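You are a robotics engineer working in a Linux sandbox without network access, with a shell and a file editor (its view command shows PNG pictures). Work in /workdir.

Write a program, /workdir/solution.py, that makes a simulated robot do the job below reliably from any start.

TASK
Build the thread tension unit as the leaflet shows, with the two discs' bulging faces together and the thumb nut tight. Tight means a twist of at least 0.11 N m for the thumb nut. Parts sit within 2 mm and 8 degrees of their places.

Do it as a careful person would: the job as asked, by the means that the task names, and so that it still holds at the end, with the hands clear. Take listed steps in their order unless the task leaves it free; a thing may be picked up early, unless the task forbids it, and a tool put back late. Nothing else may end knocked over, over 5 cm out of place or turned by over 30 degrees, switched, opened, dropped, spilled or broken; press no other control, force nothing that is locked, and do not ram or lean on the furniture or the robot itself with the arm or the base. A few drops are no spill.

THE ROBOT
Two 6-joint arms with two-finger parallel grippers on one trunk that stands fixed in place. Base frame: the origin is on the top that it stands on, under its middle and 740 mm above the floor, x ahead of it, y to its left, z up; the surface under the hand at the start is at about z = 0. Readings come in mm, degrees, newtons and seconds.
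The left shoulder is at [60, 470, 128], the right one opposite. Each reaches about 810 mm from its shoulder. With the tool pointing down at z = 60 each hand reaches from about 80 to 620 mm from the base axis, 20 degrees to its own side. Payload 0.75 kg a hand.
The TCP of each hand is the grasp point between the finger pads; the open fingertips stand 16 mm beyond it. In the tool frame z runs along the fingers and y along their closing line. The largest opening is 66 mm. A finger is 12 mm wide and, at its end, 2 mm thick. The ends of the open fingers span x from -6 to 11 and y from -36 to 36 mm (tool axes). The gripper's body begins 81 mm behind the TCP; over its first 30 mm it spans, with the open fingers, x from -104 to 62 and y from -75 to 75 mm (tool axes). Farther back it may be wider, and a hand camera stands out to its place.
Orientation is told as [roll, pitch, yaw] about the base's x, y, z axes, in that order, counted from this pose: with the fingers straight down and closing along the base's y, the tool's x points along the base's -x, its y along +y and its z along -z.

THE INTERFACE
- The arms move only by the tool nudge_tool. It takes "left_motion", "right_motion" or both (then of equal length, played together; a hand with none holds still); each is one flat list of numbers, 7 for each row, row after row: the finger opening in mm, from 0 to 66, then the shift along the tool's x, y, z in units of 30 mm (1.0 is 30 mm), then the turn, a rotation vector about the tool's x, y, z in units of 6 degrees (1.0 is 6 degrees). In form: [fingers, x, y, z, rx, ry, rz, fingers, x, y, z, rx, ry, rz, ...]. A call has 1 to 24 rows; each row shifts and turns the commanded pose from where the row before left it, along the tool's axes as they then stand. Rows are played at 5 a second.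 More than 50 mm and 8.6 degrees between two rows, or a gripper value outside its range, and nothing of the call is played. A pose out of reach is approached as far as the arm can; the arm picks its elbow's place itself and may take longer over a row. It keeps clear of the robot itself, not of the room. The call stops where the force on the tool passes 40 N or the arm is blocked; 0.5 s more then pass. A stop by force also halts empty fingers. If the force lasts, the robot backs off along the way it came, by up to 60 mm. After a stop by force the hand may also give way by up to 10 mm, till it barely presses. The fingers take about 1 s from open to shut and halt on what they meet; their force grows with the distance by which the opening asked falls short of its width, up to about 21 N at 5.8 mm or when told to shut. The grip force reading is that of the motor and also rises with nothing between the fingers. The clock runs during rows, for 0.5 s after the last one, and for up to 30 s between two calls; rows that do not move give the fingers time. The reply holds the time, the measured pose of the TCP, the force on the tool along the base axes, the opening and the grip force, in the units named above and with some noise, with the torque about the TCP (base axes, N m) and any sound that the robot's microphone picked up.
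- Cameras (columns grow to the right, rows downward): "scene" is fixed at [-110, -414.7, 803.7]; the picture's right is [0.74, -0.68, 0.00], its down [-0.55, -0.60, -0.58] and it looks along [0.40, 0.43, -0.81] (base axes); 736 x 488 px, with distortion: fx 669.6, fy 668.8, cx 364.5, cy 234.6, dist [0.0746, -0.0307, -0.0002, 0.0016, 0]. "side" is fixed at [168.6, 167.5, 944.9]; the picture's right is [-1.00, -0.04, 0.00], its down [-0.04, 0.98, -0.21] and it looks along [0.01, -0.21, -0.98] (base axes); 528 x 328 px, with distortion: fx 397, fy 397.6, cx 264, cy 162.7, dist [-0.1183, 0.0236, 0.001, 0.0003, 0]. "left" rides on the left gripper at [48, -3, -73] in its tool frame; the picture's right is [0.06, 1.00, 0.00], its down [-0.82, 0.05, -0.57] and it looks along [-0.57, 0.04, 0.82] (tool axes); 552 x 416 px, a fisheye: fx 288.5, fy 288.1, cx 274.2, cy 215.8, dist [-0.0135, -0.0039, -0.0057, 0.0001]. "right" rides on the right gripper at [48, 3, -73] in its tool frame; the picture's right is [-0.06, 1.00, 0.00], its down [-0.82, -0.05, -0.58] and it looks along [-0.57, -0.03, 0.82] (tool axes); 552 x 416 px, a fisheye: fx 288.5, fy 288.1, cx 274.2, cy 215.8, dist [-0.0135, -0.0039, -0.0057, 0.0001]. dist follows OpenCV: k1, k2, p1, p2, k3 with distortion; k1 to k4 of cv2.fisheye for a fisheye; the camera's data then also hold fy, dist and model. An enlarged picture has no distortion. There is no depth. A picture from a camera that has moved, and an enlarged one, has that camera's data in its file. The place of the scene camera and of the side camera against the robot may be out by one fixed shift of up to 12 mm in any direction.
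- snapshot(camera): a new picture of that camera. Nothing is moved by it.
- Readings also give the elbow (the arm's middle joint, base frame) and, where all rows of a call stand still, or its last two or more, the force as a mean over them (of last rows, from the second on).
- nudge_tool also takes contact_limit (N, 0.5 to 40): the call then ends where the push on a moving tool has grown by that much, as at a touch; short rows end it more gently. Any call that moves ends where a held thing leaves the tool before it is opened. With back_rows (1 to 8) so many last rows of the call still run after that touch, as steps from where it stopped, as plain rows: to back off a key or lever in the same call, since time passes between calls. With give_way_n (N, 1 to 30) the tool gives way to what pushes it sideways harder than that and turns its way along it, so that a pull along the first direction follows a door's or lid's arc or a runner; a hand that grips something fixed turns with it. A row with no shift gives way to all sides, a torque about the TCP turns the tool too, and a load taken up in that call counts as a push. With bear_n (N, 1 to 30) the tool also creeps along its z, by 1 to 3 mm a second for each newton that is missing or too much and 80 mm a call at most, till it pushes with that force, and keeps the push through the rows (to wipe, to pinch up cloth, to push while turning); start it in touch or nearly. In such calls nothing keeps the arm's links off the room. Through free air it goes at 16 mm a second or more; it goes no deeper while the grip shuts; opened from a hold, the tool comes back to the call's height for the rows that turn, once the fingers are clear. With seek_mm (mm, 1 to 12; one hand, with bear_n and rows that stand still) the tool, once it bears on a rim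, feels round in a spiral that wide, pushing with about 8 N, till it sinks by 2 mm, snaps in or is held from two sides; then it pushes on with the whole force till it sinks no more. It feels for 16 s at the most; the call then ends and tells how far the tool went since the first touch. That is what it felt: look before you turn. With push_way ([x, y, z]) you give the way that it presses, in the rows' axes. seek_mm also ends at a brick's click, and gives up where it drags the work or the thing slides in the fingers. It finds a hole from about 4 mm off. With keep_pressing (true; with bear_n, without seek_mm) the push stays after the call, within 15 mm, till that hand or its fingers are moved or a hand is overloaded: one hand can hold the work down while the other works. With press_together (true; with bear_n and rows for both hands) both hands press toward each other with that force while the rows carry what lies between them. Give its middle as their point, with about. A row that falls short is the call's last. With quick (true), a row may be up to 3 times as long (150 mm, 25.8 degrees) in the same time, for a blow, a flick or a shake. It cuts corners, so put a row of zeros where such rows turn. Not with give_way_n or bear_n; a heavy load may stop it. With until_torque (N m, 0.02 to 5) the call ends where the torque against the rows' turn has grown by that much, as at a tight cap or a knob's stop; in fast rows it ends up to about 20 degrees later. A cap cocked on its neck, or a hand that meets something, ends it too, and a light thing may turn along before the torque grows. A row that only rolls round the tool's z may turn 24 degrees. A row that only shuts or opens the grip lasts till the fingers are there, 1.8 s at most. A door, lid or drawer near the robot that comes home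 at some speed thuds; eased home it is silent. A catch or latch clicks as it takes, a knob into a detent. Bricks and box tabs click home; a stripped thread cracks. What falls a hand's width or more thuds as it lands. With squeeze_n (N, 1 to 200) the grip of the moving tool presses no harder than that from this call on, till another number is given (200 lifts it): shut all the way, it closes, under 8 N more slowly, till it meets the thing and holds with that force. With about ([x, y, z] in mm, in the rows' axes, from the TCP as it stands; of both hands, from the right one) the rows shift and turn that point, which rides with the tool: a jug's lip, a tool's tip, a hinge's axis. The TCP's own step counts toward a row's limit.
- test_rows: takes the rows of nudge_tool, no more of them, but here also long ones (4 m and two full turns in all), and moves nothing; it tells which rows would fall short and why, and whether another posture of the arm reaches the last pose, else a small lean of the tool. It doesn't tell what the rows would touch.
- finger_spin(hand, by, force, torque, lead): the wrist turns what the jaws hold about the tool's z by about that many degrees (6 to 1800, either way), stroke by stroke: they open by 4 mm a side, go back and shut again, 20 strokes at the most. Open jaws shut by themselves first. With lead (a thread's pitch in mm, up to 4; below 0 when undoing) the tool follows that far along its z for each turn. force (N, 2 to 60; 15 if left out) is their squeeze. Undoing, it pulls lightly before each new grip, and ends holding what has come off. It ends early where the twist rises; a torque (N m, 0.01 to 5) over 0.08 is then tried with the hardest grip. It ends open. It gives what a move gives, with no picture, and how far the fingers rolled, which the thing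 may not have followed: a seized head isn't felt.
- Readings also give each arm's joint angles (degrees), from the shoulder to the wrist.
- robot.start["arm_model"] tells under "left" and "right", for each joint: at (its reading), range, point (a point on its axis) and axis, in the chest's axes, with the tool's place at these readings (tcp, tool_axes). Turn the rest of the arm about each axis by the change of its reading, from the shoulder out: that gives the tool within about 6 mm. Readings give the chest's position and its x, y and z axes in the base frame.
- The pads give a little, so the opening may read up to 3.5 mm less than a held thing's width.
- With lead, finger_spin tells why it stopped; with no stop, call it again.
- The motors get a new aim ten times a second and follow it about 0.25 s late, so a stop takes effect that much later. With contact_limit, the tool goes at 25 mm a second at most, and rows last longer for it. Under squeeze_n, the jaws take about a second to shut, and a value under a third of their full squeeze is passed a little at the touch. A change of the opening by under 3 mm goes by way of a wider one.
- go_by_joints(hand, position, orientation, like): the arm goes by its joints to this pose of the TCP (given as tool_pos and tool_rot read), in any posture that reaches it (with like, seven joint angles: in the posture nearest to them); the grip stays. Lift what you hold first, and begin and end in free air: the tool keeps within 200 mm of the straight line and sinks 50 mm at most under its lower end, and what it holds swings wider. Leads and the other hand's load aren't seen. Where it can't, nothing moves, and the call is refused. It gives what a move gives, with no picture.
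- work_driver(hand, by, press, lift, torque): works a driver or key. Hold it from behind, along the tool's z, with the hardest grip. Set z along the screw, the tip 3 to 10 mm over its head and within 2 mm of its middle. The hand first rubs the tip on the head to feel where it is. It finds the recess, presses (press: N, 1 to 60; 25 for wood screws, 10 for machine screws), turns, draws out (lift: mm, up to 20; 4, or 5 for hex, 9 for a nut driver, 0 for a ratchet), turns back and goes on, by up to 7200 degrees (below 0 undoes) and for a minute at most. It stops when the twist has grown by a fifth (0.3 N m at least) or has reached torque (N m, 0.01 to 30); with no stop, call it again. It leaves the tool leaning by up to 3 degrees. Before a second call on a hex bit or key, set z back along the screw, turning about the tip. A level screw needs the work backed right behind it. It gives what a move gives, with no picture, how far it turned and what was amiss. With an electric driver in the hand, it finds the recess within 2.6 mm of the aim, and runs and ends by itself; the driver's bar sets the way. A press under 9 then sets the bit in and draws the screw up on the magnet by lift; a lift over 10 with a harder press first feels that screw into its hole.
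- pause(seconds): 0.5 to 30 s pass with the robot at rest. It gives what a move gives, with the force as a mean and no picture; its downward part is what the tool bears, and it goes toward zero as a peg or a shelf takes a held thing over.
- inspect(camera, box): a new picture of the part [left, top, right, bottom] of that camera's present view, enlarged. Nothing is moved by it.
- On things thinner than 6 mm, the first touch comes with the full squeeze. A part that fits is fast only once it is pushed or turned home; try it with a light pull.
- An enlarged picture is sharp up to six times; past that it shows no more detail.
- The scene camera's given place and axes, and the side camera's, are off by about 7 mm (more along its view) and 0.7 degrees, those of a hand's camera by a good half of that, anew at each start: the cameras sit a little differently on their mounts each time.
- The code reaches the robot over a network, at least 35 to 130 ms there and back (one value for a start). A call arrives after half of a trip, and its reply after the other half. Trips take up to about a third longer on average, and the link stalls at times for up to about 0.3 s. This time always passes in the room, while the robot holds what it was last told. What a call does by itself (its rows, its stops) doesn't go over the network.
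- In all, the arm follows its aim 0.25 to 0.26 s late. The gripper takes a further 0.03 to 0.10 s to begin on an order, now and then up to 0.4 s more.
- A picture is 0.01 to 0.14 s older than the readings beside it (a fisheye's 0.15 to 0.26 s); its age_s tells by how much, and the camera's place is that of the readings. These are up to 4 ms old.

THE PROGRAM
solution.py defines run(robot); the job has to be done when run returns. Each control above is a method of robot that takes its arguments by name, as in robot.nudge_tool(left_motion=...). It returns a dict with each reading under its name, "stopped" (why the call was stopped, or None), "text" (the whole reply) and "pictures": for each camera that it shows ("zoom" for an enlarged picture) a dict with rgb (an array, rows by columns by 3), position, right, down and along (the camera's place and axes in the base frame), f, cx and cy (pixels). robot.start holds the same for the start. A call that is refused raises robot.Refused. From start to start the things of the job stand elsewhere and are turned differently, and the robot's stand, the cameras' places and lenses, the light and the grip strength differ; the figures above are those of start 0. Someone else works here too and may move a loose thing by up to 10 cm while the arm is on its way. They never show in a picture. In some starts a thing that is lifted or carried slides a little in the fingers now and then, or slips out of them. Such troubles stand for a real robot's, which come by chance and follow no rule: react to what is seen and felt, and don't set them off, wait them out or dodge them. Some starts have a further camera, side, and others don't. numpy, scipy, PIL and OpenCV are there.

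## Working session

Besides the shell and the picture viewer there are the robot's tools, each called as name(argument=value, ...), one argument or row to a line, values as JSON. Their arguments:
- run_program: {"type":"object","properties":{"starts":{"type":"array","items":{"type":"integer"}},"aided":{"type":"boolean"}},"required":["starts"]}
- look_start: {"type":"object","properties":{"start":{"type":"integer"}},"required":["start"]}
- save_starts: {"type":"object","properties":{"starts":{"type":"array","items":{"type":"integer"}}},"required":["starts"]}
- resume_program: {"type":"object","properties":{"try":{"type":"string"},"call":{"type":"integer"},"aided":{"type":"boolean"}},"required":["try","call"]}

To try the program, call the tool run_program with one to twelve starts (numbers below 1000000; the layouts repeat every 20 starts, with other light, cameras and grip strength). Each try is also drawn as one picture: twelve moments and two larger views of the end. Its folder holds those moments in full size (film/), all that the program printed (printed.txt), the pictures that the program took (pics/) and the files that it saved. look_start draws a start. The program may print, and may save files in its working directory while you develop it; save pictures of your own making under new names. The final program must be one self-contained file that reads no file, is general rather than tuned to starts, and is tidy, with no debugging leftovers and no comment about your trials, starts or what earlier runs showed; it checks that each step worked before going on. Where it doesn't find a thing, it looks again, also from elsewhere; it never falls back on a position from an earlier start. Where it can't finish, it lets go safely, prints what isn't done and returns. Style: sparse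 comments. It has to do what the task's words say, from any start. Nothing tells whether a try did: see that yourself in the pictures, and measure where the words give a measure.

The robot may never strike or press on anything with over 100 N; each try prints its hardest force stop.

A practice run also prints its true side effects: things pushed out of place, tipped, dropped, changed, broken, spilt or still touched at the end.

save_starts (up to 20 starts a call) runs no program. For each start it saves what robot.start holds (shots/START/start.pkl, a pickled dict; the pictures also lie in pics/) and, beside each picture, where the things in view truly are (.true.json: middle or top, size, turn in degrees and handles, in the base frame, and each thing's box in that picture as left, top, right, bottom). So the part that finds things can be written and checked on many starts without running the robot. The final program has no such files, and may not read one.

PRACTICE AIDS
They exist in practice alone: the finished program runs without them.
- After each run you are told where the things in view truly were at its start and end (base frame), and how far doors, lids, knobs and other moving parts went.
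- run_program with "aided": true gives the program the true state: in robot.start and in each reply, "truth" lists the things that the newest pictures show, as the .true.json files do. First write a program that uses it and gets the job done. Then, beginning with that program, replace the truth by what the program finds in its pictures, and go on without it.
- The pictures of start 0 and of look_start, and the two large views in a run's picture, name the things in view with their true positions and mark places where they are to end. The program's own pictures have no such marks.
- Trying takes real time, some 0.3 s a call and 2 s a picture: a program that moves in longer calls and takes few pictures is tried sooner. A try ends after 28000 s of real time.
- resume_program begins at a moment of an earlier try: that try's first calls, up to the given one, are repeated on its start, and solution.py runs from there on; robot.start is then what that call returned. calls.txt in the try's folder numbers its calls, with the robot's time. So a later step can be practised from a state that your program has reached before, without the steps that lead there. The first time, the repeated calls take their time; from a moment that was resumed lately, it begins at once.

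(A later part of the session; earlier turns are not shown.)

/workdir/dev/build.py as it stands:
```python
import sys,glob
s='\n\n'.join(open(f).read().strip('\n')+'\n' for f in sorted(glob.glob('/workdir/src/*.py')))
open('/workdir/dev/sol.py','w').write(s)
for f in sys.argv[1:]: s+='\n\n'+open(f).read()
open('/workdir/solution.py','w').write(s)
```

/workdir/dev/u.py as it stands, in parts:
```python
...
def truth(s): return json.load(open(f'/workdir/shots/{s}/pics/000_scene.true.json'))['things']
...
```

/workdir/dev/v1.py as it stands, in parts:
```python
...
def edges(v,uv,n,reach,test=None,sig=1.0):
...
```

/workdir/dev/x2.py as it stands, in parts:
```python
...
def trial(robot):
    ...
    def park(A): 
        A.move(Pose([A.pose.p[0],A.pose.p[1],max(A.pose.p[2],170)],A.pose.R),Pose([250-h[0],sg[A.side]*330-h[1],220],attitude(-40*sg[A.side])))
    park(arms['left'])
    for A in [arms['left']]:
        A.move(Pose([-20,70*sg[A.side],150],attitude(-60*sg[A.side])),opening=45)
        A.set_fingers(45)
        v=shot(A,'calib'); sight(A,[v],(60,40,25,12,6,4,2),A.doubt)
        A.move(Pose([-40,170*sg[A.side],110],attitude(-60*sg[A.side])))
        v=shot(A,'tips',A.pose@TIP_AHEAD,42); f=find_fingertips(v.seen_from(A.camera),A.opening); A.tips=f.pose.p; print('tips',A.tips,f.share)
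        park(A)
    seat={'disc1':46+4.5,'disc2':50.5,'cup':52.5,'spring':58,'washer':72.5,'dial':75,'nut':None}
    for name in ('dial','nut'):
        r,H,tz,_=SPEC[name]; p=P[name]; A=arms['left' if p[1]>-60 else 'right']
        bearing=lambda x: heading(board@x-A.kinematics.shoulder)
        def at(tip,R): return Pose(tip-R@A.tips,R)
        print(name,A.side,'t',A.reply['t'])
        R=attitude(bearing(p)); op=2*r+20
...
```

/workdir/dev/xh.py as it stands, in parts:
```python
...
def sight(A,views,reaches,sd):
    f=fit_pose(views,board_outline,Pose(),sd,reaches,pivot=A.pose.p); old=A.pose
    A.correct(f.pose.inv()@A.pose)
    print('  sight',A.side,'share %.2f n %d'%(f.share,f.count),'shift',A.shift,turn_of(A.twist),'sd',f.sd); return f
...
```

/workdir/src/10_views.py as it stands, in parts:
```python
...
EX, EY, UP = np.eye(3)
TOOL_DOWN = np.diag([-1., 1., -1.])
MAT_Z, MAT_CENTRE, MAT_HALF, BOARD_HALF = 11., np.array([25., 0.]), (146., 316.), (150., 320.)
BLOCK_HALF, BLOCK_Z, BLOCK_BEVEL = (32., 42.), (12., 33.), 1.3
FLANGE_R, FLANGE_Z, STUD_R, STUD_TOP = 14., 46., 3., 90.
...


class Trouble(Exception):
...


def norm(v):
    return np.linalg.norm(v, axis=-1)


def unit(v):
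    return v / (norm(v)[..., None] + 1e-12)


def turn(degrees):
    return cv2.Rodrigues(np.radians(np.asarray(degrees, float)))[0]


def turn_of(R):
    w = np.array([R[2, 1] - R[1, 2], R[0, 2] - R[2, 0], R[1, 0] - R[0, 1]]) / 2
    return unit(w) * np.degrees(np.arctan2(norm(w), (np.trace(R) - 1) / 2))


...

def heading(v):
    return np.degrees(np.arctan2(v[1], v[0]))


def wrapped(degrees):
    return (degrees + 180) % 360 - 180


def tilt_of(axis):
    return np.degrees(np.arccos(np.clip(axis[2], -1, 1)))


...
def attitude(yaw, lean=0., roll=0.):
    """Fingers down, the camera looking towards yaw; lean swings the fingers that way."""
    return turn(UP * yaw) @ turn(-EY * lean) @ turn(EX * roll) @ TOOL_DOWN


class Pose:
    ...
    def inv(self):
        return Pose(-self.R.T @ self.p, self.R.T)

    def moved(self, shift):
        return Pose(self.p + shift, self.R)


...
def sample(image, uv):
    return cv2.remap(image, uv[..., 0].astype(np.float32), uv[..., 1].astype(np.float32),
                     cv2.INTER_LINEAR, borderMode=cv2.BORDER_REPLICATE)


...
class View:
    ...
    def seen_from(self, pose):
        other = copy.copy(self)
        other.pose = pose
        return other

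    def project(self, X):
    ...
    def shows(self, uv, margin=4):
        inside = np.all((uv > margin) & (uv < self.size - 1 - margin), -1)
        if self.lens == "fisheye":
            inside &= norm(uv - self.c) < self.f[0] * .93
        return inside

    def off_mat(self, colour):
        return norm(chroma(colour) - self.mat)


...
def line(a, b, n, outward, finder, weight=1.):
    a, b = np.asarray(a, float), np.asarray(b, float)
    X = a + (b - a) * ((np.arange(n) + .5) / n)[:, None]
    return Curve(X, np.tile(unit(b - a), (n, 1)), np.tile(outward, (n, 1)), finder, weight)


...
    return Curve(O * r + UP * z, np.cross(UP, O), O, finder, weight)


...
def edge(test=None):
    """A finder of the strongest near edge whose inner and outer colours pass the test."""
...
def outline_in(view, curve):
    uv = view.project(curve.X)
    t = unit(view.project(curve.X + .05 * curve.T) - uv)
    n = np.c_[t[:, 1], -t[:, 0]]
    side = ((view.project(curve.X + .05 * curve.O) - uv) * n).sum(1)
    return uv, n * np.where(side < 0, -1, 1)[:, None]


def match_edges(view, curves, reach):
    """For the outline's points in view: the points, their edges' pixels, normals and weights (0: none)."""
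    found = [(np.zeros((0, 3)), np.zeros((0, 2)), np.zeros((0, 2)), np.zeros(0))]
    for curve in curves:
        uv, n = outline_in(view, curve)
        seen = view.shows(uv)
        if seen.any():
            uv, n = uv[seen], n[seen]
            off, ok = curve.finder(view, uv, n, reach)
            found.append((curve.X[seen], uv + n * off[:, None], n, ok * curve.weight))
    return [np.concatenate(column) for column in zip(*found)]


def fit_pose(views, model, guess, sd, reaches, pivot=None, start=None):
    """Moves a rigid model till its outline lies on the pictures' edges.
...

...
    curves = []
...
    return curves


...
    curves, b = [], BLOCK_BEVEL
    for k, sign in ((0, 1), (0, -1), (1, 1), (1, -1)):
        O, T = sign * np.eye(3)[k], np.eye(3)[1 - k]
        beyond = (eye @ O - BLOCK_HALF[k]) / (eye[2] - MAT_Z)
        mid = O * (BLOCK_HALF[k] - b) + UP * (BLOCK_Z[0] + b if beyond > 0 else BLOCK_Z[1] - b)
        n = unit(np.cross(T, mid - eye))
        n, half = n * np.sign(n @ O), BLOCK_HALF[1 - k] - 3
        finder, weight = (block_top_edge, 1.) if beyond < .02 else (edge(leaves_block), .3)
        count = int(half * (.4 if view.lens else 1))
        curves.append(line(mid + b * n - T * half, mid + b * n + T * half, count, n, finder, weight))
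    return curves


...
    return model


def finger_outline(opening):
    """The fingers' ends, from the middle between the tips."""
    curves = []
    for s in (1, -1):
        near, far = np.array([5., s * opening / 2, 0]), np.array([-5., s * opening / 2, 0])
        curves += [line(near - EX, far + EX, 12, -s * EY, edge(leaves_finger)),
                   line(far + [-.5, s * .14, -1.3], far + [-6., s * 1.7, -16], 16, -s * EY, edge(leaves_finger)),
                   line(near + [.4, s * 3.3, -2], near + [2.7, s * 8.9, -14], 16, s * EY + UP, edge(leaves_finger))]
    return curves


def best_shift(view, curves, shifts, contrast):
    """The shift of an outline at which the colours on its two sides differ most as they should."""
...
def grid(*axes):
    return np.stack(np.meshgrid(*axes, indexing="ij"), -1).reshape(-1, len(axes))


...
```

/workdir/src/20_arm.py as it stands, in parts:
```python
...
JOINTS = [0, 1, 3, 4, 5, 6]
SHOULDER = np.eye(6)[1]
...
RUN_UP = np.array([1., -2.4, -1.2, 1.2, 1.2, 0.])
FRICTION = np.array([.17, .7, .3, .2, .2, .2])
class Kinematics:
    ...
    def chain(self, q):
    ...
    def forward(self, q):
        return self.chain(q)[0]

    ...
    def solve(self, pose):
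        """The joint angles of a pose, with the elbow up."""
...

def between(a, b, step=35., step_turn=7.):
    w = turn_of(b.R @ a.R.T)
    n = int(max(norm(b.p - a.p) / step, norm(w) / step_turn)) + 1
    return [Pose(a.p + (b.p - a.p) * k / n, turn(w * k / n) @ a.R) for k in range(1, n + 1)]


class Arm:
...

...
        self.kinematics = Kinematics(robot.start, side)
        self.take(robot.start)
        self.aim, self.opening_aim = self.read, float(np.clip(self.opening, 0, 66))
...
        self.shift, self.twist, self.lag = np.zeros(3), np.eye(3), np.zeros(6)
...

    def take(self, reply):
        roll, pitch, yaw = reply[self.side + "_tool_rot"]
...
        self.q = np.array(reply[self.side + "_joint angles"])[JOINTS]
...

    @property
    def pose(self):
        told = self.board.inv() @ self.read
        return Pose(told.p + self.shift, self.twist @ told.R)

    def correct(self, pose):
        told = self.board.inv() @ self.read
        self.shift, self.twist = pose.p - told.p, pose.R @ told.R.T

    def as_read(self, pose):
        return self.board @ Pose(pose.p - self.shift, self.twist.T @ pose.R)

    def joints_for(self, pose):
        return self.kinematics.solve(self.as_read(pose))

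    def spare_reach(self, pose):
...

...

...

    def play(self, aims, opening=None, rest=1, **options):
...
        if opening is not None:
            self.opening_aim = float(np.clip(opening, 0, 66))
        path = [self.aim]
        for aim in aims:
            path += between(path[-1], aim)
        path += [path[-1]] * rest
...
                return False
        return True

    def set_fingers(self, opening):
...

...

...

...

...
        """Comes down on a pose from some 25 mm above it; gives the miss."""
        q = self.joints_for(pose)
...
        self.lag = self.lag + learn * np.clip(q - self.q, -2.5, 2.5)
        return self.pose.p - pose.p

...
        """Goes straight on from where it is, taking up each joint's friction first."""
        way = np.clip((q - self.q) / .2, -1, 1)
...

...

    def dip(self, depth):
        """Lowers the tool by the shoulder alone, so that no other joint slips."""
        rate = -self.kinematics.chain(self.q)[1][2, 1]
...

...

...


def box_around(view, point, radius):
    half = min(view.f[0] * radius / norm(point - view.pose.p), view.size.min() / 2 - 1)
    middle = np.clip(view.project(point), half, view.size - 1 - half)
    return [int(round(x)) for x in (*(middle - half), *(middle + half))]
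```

resume_program(
  try="runs/013_start0",
  call=388,
  aided=true,
)

```text
start 0: the program ran to its end; ended at 515 s after 19 calls; force stops 0; side effects: tension dial is still touched; tension nut is still touched; picture: runs/017_start0/film.png
truly, at the start (base frame, mm): tension disc middle [170.0, -175.0, 21.0], turned -90.0 degrees; tension disc middle [160.0, 145.0, 21.0], turned -90.0 degrees; spring cup middle [225.0, -100.0, 21.0], turned -90.0 degrees; beehive spring middle [74.0, 76.0, 9.0], turned -148.0 degrees; stop washer middle [270.0, -185.0, 20.0], turned -90.0 degrees; numbered dial middle [299.0, 223.0, 18.0], turned 26.0 degrees; thumb nut middle [314.0, 161.0, 18.0], turned 36.0 degrees; tension stud holder middle [220.0, 20.0, 51.0], turned -90.0 degrees; tension unit job board middle [245.0, 20.0, 13.0], turned -90.0 degrees; tension unit leaflet middle [515.0, 20.0, 133.0], turned -90.0 degrees
truly, at the end (base frame, mm): tension disc middle [220.0, 15.0, 47.0], turned -95.0 degrees; tension disc middle [220.0, 15.0, 50.0], turned -85.0 degrees; spring cup middle [220.0, 15.0, 56.0], turned -86.0 degrees; numbered dial middle [219.0, 16.0, 73.0], turned 94.0 degrees; thumb nut middle [219.0, 15.0, 86.0], turned -32.0 degrees; tension stud holder middle [219.0, 15.0, 51.0], turned -89.0 degrees; tension unit job board middle [245.0, 20.0, 13.0], turned -90.0 degrees; tension unit leaflet middle [515.0, 20.0, 133.0], turned -90.0 degrees
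2 3.7 2.5 8 [ 0.05 -0.37  0.2 ]
  T 0.19 lag 1.0 17.2 [('nut', [219.0, 16.0], -29.0), ('der', [219.0, 16.0], -89.0)]
  T 0.14 lag 1.1 16.8 [('nut', [219.0, 16.0], -29.0), ('der', [219.0, 16.0], -89.0)]
  T 0.16 lag 1.4 16.8 [('nut', [219.0, 16.0], -30.0), ('der', [219.0, 16.0], -89.0)]
  T 0.19 lag 1.7 17.2 [('nut', [219.0, 16.0], -31.0), ('der', [219.0, 16.0], -89.0)]
  T 0.18 lag 1.4 16.8 [('nut', [219.0, 16.0], -31.0), ('der', [219.0, 16.0], -89.0)]
  T 0.18 lag 1.8 16.8 [('nut', [219.0, 15.0], -31.0), ('der', [219.0, 15.0], -89.0)]
```

```bash
cd /workdir
python3 - <<'E'
s=open('src/10_views.py').read()
a=s.index("def board_outline"); b=s.index("def finger_outline")
s=s[:a]+'''def mat_outline(eye, view):
    curves = []
    for O, T, across, along in ((EX, EY, *MAT_HALF), (EY, EX, *MAT_HALF[::-1])):
        for sign in (1, -1):
            mid, half = np.r_[MAT_CENTRE, MAT_Z] + sign * O * across, along - 3
            curves.append(line(mid - T * half, mid + T * half, int(half / 3), sign * O, edge(leaves_mat), .6))
    return curves


def block_outline(eye, view):
    curves, b = [], BLOCK_BEVEL
    for k, sign in ((0, 1), (0, -1), (1, 1), (1, -1)):
        O, T = sign * np.eye(3)[k], np.eye(3)[1 - k]
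        beyond = (eye @ O - BLOCK_HALF[k]) / (eye[2] - MAT_Z)
        mid = O * (BLOCK_HALF[k] - b) + UP * (BLOCK_Z[0] + b if beyond > 0 else BLOCK_Z[1] - b)
        n = unit(np.cross(T, mid - eye))
        n, half = n * np.sign(n @ O), BLOCK_HALF[1 - k] - 3
        finder, weight = (block_top_edge, 1.) if beyond < .02 else (edge(leaves_block), .3)
        count = int(half * (.4 if view.lens else 1))
        curves.append(line(mid + b * n - T * half, mid + b * n + T * half, count, n, finder, weight))
    return curves


def board_outline(holder):
    def model(eye, view):
        return mat_outline(eye, view) + [c._replace(X=holder @ c.X, T=c.T @ holder.R.T, O=c.O @ holder.R.T)
                                         for c in block_outline(holder.inv() @ eye, view)]
    return model


'''+s[b:]
s=s.replace("TIP_AHEAD = np.array([0., 0., 16.])","TIPS = np.array([3.7, 0., 16.])").replace("TIP_AHEAD","TIPS")
s=s.replace('''def circle(r, z, n, finder, weight=1., facing=None, least=0.):
    a = (np.arange(n) + .5) * 2 * np.pi / n
    O = np.c_[np.cos(a), np.sin(a), np.zeros(n)]
    if facing is not None:
        O = O[O[:, :2] @ unit(facing[:2]) > least]
''','''def circle(r, z, n, finder, weight=1., eye=EX, span=(0., 180.)):
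    """Those of a circle's n points that lie within span (degrees) of the side that faces the eye."""
    a = (np.arange(n) + .5) * 360 / n - 180
    a = np.radians(heading(eye) + a[(np.abs(a) >= span[0]) & (np.abs(a) <= span[1])])
    O = np.c_[np.cos(a), np.sin(a), np.zeros(len(a))]
''')
s=s.replace("def tilt_of(",'''def heading(v):
    return np.degrees(np.arctan2(v[1], v[0]))


def wrapped(degrees):
    return (degrees + 180) % 360 - 180


def tilt_of(''')
s=s.replace("    for curve in curves:\n        uv, n = outline_in(view, curve)","    for curve in curves:\n        uv, n = outline_in(view, curve)")
s=s.replace("class Trouble(Exception):\n    pass\n",'class Trouble(Exception):\n    """A step did not work."""\n')
open('src/10_views.py','w').write(s)

s=open('src/20_arm.py').read()
a=s.index("def wrapped"); b=s.index("def between")
s=s[:a]+s[b:]
a=s.index("class Arm:")
s=s[:a]+'''class Arm:
    """One arm. Its poses are where the tool truly is in the board frame, as far as that is known."""

    def __init__(self, robot, side):
        self.robot, self.side, self.board = robot, side, Pose()
        self.kinematics = Kinematics(robot.start, side)
        self.take(robot.start)
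        self.aim, self.opening_aim = self.read, float(np.clip(self.opening, 0, 66))
        self.lens = View(robot.start["pictures"][side])
        self.camera = self.read.inv() @ self.lens.pose
        self.shift, self.twist, self.lag = np.zeros(3), np.eye(3), np.zeros(6)
        self.calibrated = self.parked = False

    def take(self, reply):
        roll, pitch, yaw = reply[self.side + "_tool_rot"]
        R = turn(UP * yaw) @ turn(EY * pitch) @ turn(EX * roll) @ TOOL_DOWN
        self.read = Pose(reply[self.side + "_tool_pos"], R)
        self.q = np.array(reply[self.side + "_joint angles"])[JOINTS]
        self.opening, self.torque = reply[self.side + "_opening"], np.array(reply[self.side + "_torque"])
        self.stopped = reply["stopped"]

    @property
    def pose(self):
        told = self.board.inv() @ self.read
        return Pose(told.p + self.shift, self.twist @ told.R)

    def correct(self, pose):
        told = self.board.inv() @ self.read
        self.shift, self.twist = pose.p - told.p, pose.R @ told.R.T

    def as_read(self, pose):
        return self.board @ Pose(pose.p - self.shift, self.twist.T @ pose.R)

    def joints_for(self, pose):
        return self.kinematics.solve(self.as_read(pose))

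    def spare_reach(self, pose):
        return self.kinematics.spare_reach(self.as_read(pose))

    def bearing(self, point):
        return heading(point - self.board.inv() @ self.kinematics.shoulder)

    def send(self, rows, aim, **options):
        self.parked = False
        self.take(self.robot.nudge_tool(**{self.side + "_motion": [float(x) for x in np.ravel(rows)]}, **options))
        self.aim = self.read if self.stopped else aim
        return not self.stopped

    def play(self, aims, opening=None, rest=1, **options):
        """Leads the commanded pose through the aims (base frame); tells whether it got to the end."""
        if opening is not None:
            self.opening_aim = float(np.clip(opening, 0, 66))
        path = [self.aim]
        for aim in aims:
            path += between(path[-1], aim)
        path += [path[-1]] * rest
        for first in range(0, len(path) - 1, 24):
            part = path[first:first + 25]
            steps = [a.inv() @ b for a, b in zip(part, part[1:])]
            if not self.send([[self.opening_aim, *(s.p / 30), *(turn_of(s.R) / 6)] for s in steps], part[-1], **options):
                return False
        return True

    def set_fingers(self, opening):
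        self.play([], opening, rest=5 if opening == 0 else 3)

    def roll(self, degrees, opening, wait, **options):
        """Sets the fingers, then turns the wrist alone; clockwise from above is positive."""
        n, self.opening_aim = int(abs(degrees) / 22) + 1, opening
        rows = [[opening, 0, 0, 0, 0, 0, 0]] * wait + [[opening, 0, 0, 0, 0, 0, degrees / n / 6]] * n
        return self.send(rows, self.aim @ Pose(R=turn(UP * degrees)), **options)

    def follow(self, joints, opening=None):
        if not self.play([self.kinematics.forward(q + self.lag) for q in joints], opening):
            raise Trouble("the %s arm was stopped: %s" % (self.side, self.stopped))

    def move(self, poses, opening=None):
        self.follow([self.joints_for(pose) for pose in poses], opening)

    def land(self, pose, opening=None, via=(), learn=.7):
        """Comes down on a pose from some 25 mm above it; gives the miss."""
        q = self.joints_for(pose)
        self.follow([self.joints_for(p) for p in via] + [q + RUN_UP * k for k in (1, 1, .5, .2, .05, 0)], opening)
        self.lag = self.lag + learn * np.clip(q - self.q, -2.5, 2.5)
        return self.pose.p - pose.p

    def slide_joints(self, q, rows):
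        """Goes straight on from where it is, taking up each joint's friction first."""
        way = np.clip((q - self.q) / .2, -1, 1)
        slack = FRICTION * (way + np.sign(RUN_UP))
        self.follow([self.q + (q - self.q) * k / rows + slack for k in range(rows + 1)])

    def slide(self, pose, step=5.):
        self.slide_joints(self.joints_for(pose), int(norm(pose.p - self.pose.p) / step) + 1)

    def dip(self, depth):
        """Lowers the tool by the shoulder alone, so that no other joint slips."""
        rate = -self.kinematics.chain(self.q)[1][2, 1]
        self.slide_joints(self.q + SHOULDER * depth / rate, int(depth / 1.5) + 1)

    def picture(self):
        return View(self.robot.snapshot(camera=self.side)["pictures"][self.side]).seen_from(self.pose @ self.camera)

    def close_up(self):
        """An enlarged picture of the fingertips and what lies just beyond them."""
        box = box_around(self.lens.seen_from(self.camera), TIPS + UP * 20, 43)
        zoom = self.robot.inspect(camera=self.side, box=box)["pictures"]["zoom"]
        return View(zoom).seen_from(self.pose @ self.camera)


'''+s[s.index("def box_around"):]
open('src/20_arm.py','w').write(s)
E
cat > src/30_parts.py <<'E'
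# ---------------------------------------------------------------- parts

# Heights count from a part's underside. hull: its outline as (radius, height), from below. rings: further edges.
# grip: where the fingertips hold it. seat: its place on the stud. ledge: what the fingertips must stay above there.
Part = namedtuple("Part", "name hull rings grip seat ledge")
LOWER_DISC = Part("lower disc", ((14., 0.), (14., .8)), (), -3.3, 46., 46.)
UPPER_DISC = Part("upper disc", ((14., 2.2), (14., 3.)), (), -1.4, 49., 47.)
CUP = Part("spring cup", ((12., .4), (12., 8.6)), (), 3., 51.7, 52.)
SPRING = Part("spring", ((8.5, .6), (8.4, 5.), (7.7, 11.), (6.2, 17.5)), (), 4., 54., 60.7)
WASHER = Part("stop washer", ((9., 0.), (9., 2.)), (), -2.7, 72., 64.)
DIAL = Part("dial", ((15.8, 0.), (15.8, 13.6)), (), 5., 66., 62.)
NUT = Part("thumb nut", ((8.8, .5), (8.8, 12.3)), ((8.3, 13.), (3.2, 13.)), 4., 80., 80.)
PARTS = (LOWER_DISC, UPPER_DISC, CUP, SPRING, WASHER, DIAL, NUT)


def radius_of(part):
    return max(r for r, _ in part.hull)


def height_of(part):
    return max(z for _, z in part.hull + part.rings)


def part_outline(part):
    def model(eye, view):
        curves, first, finder = [], 0., edge()
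        for (r, z), above in zip(part.hull, part.hull[1:] + (None,)):
            last = 180.
            if above is not None:
                slope = (r - above[0]) / (above[1] - z)
                last = np.degrees(np.arccos(np.clip((r - slope * (eye[2] - z)) / (norm(eye[:2]) + 1e-6), -1, 1)))
                for side in (1, -1) if above[1] - z > 3 and 5 < last < 175 else ():
                    O = turn(UP * (heading(eye) + side * last)) @ EX
                    curves.append(line(O * r + UP * z, O * above[0] + UP * above[1], int((above[1] - z) / 2), O, finder))
            curves.append(circle(r, z, int(5 * r), finder, 1., eye, (first, last)))
            first = last
        return [c for c in curves if len(c.X)] + [circle(r, z, int(5 * r) + 8, finder) for r, z in part.rings]
    return model


def differs(view, inner, outer):
    d = norm(inner - outer)
    return d / (d + 20)


def fit_part(view, part, guess, search, depth_doubt=2.):
    """Fits a part's outline in a close-up, seeking it up to search (mm) across the line of sight."""
    local = view.seen_from(guess.inv() @ view.pose)
    ray = unit(UP * height_of(part) / 2 - local.pose.p)
    across = unit(np.cross(ray, local.pose.R[:, 1]))
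    axes = np.array([across, np.cross(ray, across), ray])
    span = np.arange(-search, search + .01, .5)
    shifts = grid(span, span, depth_doubt * np.array([-1.5, 0, 1.5])) @ axes
    start = guess @ Pose(best_shift(local, part_outline(part)(local.pose.p, view), shifts, differs))
    return fit_pose([view], part_outline(part), start, [3, 3, 3, .6, .6, .6], (7, 5, 4, 3))
E
cat > src/40_room.py <<'E'
# ---------------------------------------------------------------- keeping clear

TRAVEL_Z = 132.
# Uprights of the robot itself, in the base frame: x, y, radius, height.
UPRIGHTS = ((0, 0, 58, 60), (0, 0, 48, 130), (0, 0, 27, 2000), (60, 470, 105, 190), (60, -470, 105, 190))


def hand_points(opening):
    """Points on the outside of the fingers, the camera and the gripper's body, in the tool frame."""
    points = []
    for h in (0, 7, 14, 25, 40, 55, 75):
        y = min(opening / 2 + 2 + .55 * h, 75)
        points.append(TIPS + grid(np.linspace(-5 - .4 * h, 5 + .25 * h, 3), [-y, -opening / 2, opening / 2, y], [-h]))
    points.append(grid([30., 50., 70.], [-25., 0., 25.], [-58., -90.]))
    points.append(grid(np.linspace(-104, 62, 9), np.linspace(-75, 75, 8), [-81., -111.]))
    return np.vstack(points)


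def gap_to_upright(X, x, y, radius, height):
    return np.maximum(norm(X[..., :2] - (x, y)) - radius, X[..., 2] - height)


def gap_to_leaflet(X):
    front = MAT_CENTRE[0] + BOARD_HALF[0] + 15 + .5 * X[..., 2]
    return np.maximum(np.maximum(.9 * (front - X[..., 0]), np.abs(X[..., 1]) - 225), X[..., 2] - 275)


def gap_to_holder(X, holder):
    X = holder.inv() @ X
    block = np.maximum((np.abs(X[..., :2]) - BLOCK_HALF).max(-1), X[..., 2] - FLANGE_Z)
    return np.minimum(block, gap_to_upright(X, 0, 0, 16, STUD_TOP + 3))


def support_at(xy):
    return MAT_Z * np.all(np.abs(xy[..., :2] - MAT_CENTRE) < BOARD_HALF, -1)


def tool_with(point, at, R):
    """The pose of the tool that puts one of its points at a place."""
    return Pose(at - R @ point, R)


def raised(pose):
    return pose.moved(UP * max(0., TRAVEL_Z - (pose @ TIPS)[2]))


def route(arm, start, end):
    """Up, across and to above the end; the wrist turns by way of its middle, not past its stops."""
    a, b = raised(start), raised(end)
    rolls = [wrapped(heading(-pose.R[:, 0]) - arm.bearing(pose.p)) for pose in (a, b)]
    middle = (a.p + b.p) / 2
    return [a, Pose(middle, attitude(arm.bearing(middle) + np.mean(rolls), (lean_of(a) + lean_of(b)) / 2)), b]


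def lean_of(pose):
    return np.degrees(np.arcsin(-pose.R[2, 0]))
E
python3 dev/build.py; python3 - <<'E'
import sys; sys.path.insert(0,'/workdir/dev')
from u import *
print(lean_of(Pose(R=attitude(30,15))), attitude(0,15)[:,2], attitude(0,15)[:,0])
for s in range(20):
    T=truth(s); h=[t for t in T if 'holder' in t['name']]; L=[t for t in T if 'leaflet' in t['name']]
    st=start(s); c=st['pictures']['scene']
    print(s,h[0]['centre'][:2] if h else None,np.array(L[0]['centre'])-h[0]['centre'] if L and h else None,np.array(c['position']).round(),'side' in st['pictures'],st['left_tool_pos'],st['right_tool_pos'])
E
```

```text
14.999999999999998 [ 0.26  0.   -0.97] [-0.97  0.   -0.26]
0 [220.0, 20.0] [295.   0.  82.] [-110. -415.  804.] True [287.1, 25.2, 226.8] [347.0, -292.8, 284.3]
1 [320.0, 70.0] [297.  30.  82.] [-110. -434.  738.] True [349.8, 44.4, 226.2] [357.0, -215.1, 228.4]
2 [220.0, 70.0] [292. -37.  82.] [-280. -325.  684.] True [324.5, 139.0, 264.3] [304.0, -179.7, 265.5]
3 [270.0, -30.0] None [-285. -400.  698.] True [395.4, 469.8, 203.6] [283.6, -307.4, 322.0]
4 [270.0, 70.0] [292.  11.  82.] [-93. 370. 827.] True [324.0, 140.0, 259.4] [317.7, -153.8, 272.9]
5 [270.0, 20.0] [301.  -2.  82.] [-206. -497.  560.] True [276.8, 80.6, 274.1] [310.1, -168.0, 228.6]
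6 [220.0, 20.0] [295.   0.  82.] [-166. -315.  788.] True [347.9, 55.9, 227.0] [329.3, -257.0, 261.8]
7 [320.0, 70.0] [299. -11.  82.] [482. 546. 756.] True [284.4, 44.8, 259.9] [358.2, -213.3, 228.5]
8 [270.0, 20.0] [292.  18.  82.] [-207. -487.  678.] True [283.1, 55.2, 270.1] [280.7, -215.5, 317.0]
9 [220.0, 70.0] [289.  29.  82.] [-203. -605.  596.] True [344.5, 73.1, 227.3] [326.6, -261.2, 295.4]
10 [320.0, 20.0] [291.  34.  82.] [-166. -424.  697.] True [336.4, 106.0, 228.1] [363.3, -204.0, 228.7]
11 [320.0, 70.0] [291.  16.  82.] [-152. -398.  691.] True [279.9, 67.3, 281.2] [332.4, -253.4, 271.5]
12 [220.0, 70.0] [297.   6.  82.] [-165. -455.  802.] True [288.0, -1.0, 226.6] [295.0, -296.6, 306.8]
13 [220.0, 70.0] [294.  16.  82.] [-168. -296.  807.] True [344.3, 74.6, 227.0] [344.5, -234.9, 229.1]
14 [320.0, 70.0] [289.  64.  82.] [-85. 414. 825.] True [339.5, 94.5, 227.9] [326.4, -260.4, 285.2]
15 [220.0, 70.0] [300.  30.  82.] [-169. -462.  652.] True [325.5, 135.6, 228.4] [306.2, -176.4, 274.6]
16 [320.0, 70.0] [300. -35.  82.] [576. 573. 648.] True [337.0, 104.7, 227.7] [314.3, -160.3, 266.9]
17 [220.0, 70.0] [293. -22.  82.] [  17. -464.  762.] True [342.1, 85.9, 227.1] [309.9, -167.5, 228.1]
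18 [270.0, 20.0] [295.   0.  82.] [-164. -611.  565.] True [345.7, 67.6, 227.3] [386.7, -280.6, 252.4]
19 [270.0, 70.0] [295.   0.  82.] [ -52. -438.  807.] True [344.1, 74.4, 226.6] [312.6, -277.5, 307.4]
```

```bash
cd /workdir; sed -i 's/np.abs(X\[..., 1\]) - 225/np.abs(X[..., 1]) - 290/' src/40_room.py
cat > src/50_search.py <<'E'
# ---------------------------------------------------------------- searching

def level(pose):
    return Pose([*pose.p[:2], 0.], turn(UP * heading(pose.R[:, 0])))


def top_view(view, xs, ys, z, frame=Pose()):
    """The picture laid on a level plane, and which of its cells are in view."""
    uv = view.project(frame @ grid(xs, ys, [z])).reshape(len(xs), len(ys), 2)
    return sample(view.image, uv), view.shows(uv)


def find_board(view):
    """The board's pose in the frame of a view that shows most of it."""
    step, best = 4., (-np.inf, None)
    xs, ys = np.arange(-100., 700, step), np.arange(-640., 640, step)
    for yaw in np.arange(-40., 41, 2):
        frame = Pose(R=turn(UP * yaw))
        colour, seen = top_view(view, xs, ys, MAT_Z, frame)
        mat = view.off_mat(colour) < .07
        vote = seen * (colour[..., 1] > 60) * np.where(mat, 1., -.5)
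        score = cv2.boxFilter(vote, -1, (int(2 * MAT_HALF[1] / step), int(2 * MAT_HALF[0] / step)), borderType=0)
        i, j = np.unravel_index(score.argmax(), score.shape)
        if score[i, j] > best[0]:
            best = score[i, j], frame @ Pose([xs[i] - MAT_CENTRE[0], ys[j] - MAT_CENTRE[1], 0])
    return fit_pose([view], mat_outline, best[1], [10, 10, 10, .8, .8, 2], (14, 8, 5, 3, 2))
E
cat > dev/t13.py <<'E'
from u import *
import time
for s in range(20):
    st=start(s); h=np.array([t for t in truth(s) if 'holder' in t['name']][0]['centre'])
    o=''
    for cam in ('scene','side'):
        t=time.time(); f=find_board(View(st['pictures'][cam])); o+=' | %s %.2f n%d %s %s'%(cam,f.share,f.count,f.pose.p-[h[0],h[1],0],turn_of(f.pose.R))
    print(s,o,'%.1fs'%(time.time()-t))
E
python3 dev/build.py; python3 dev/t13.py
```

```text
0  | scene 0.94 n284 [-3.42  1.59 11.25] [ 0.71  0.13 -0.06] | side 0.75 n220 [ 0.83 -1.55  7.5 ] [-0.2   0.05 -0.14] 0.4s
1  | scene 0.89 n263 [-0.6   4.61 12.54] [ 0.27 -0.75  0.89] | side 0.64 n194 [ 2.47 -1.66  2.98] [-0.26  0.12 -0.09] 0.3s
2  | scene 0.75 n227 [ 3.28 -0.12 16.1 ] [-0.08 -0.65  0.88] | side 0.62 n187 [-5.19 -1.06  9.87] [0.21 0.32 0.05] 0.3s
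3  | scene 0.84 n253 [ 0.43 -4.31 11.51] [ 0.29  0.06 -0.47] | side 0.94 n283 [ 8.21  8.89 -4.21] [-0.11  0.24 -0.17] 0.4s
4  | scene 0.72 n187 [ 0.03 16.51 -1.56] [0.12 0.22 0.34] | side 0.61 n184 [-5.12  1.24  4.97] [ 0.3   0.59 -0.43] 0.4s
5  | scene 0.92 n255 [-0.94  6.68 -1.18] [ 0.06 -0.2  -0.04] | side 0.53 n161 [ 0.39  2.53 10.05] [0.26 0.48 0.26] 0.4s
6  | scene 0.94 n283 [-11.08   4.41  10.45] [0.28 0.22 0.84] | side 0.79 n240 [ 6.06  2.93 -0.53] [-0.4   0.55 -0.18] 0.4s
7  | scene 0.93 n224 [-6.   -5.14  5.77] [-0.16 -0.02  0.03] | side 0.74 n223 [13.86  9.06 10.93] [ 0.21 -0.02 -0.08] 0.4s
8  | scene 0.88 n255 [-3.03 12.37 11.99] [ 0.16 -0.47  0.95] | side 0.62 n187 [-1.34 -5.17  1.36] [-0.25  0.15 -0.01] 0.3s
9  | scene 0.67 n200 [ 7.99 12.    8.31] [-0.44 -0.77 -0.63] | side 0.79 n239 [ 8.08  3.6  10.  ] [-0.04  0.41  0.04] 0.4s
10  | scene 0.88 n256 [11.14 -8.52  1.56] [-0.39 -0.03 -0.18] | side 0.71 n215 [ 8.56 -5.49  1.87] [0.04 0.25 0.11] 0.4s
11  | scene 0.88 n257 [ 2.83 -0.6   3.51] [ 0.26 -0.08 -0.11] | side 0.76 n229 [ 3.04  5.55 13.61] [-0.26  0.13  0.14] 0.4s
12  | scene 0.89 n270 [ -2.63 -10.46  -1.98] [-0.33  0.23  0.14] | side 0.68 n204 [ 4.21 -0.17  0.7 ] [-0.26  0.07  0.43] 0.4s
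13  | scene 0.91 n274 [ 3.34  8.33 14.87] [ 0.57 -0.16  0.04] | side 0.69 n209 [-2.6  -4.12 -4.38] [-0.4  -0.04 -0.14] 0.4s
14  | scene 0.59 n164 [ 0.86 -5.13 20.98] [ 0.21 -0.89  0.32] | side 0.75 n227 [8.33 2.67 2.77] [0.28 0.19 0.24] 0.4s
15  | scene 0.90 n251 [-0.83  5.13 11.71] [ 0.25 -0.16  0.24] | side 0.53 n160 [ 19.87 -33.66   0.22] [-0.12 -0.31  1.19] 0.4s
16  | scene 0.77 n178 [ 9.18 -3.13 -1.35] [ 0.29 -0.5   0.14] | side 0.75 n227 [4.36 9.55 6.11] [ 0.1  -0.3   0.67] 0.3s
17  | scene 0.72 n193 [-2.85  5.55 16.46] [ 0.13 -0.62  0.63] | side 0.47 n142 [-9.46 -8.04 -1.63] [ 0.06 -0.41  0.13] 0.4s
18  | scene 0.73 n204 [-4.13  2.97 -4.42] [-0.04  0.1   0.41] | side 0.02 n5 [-266.75   96.51    0.6 ] [ 0.01 -0.01  3.97] 0.3s
19  | scene 0.93 n275 [-3.44  4.69 10.62] [ 0.11  0.14 -0.49] | side 0.71 n214 [5.81 2.8  2.5 ] [-0.05  0.09 -0.21] 0.4s
```

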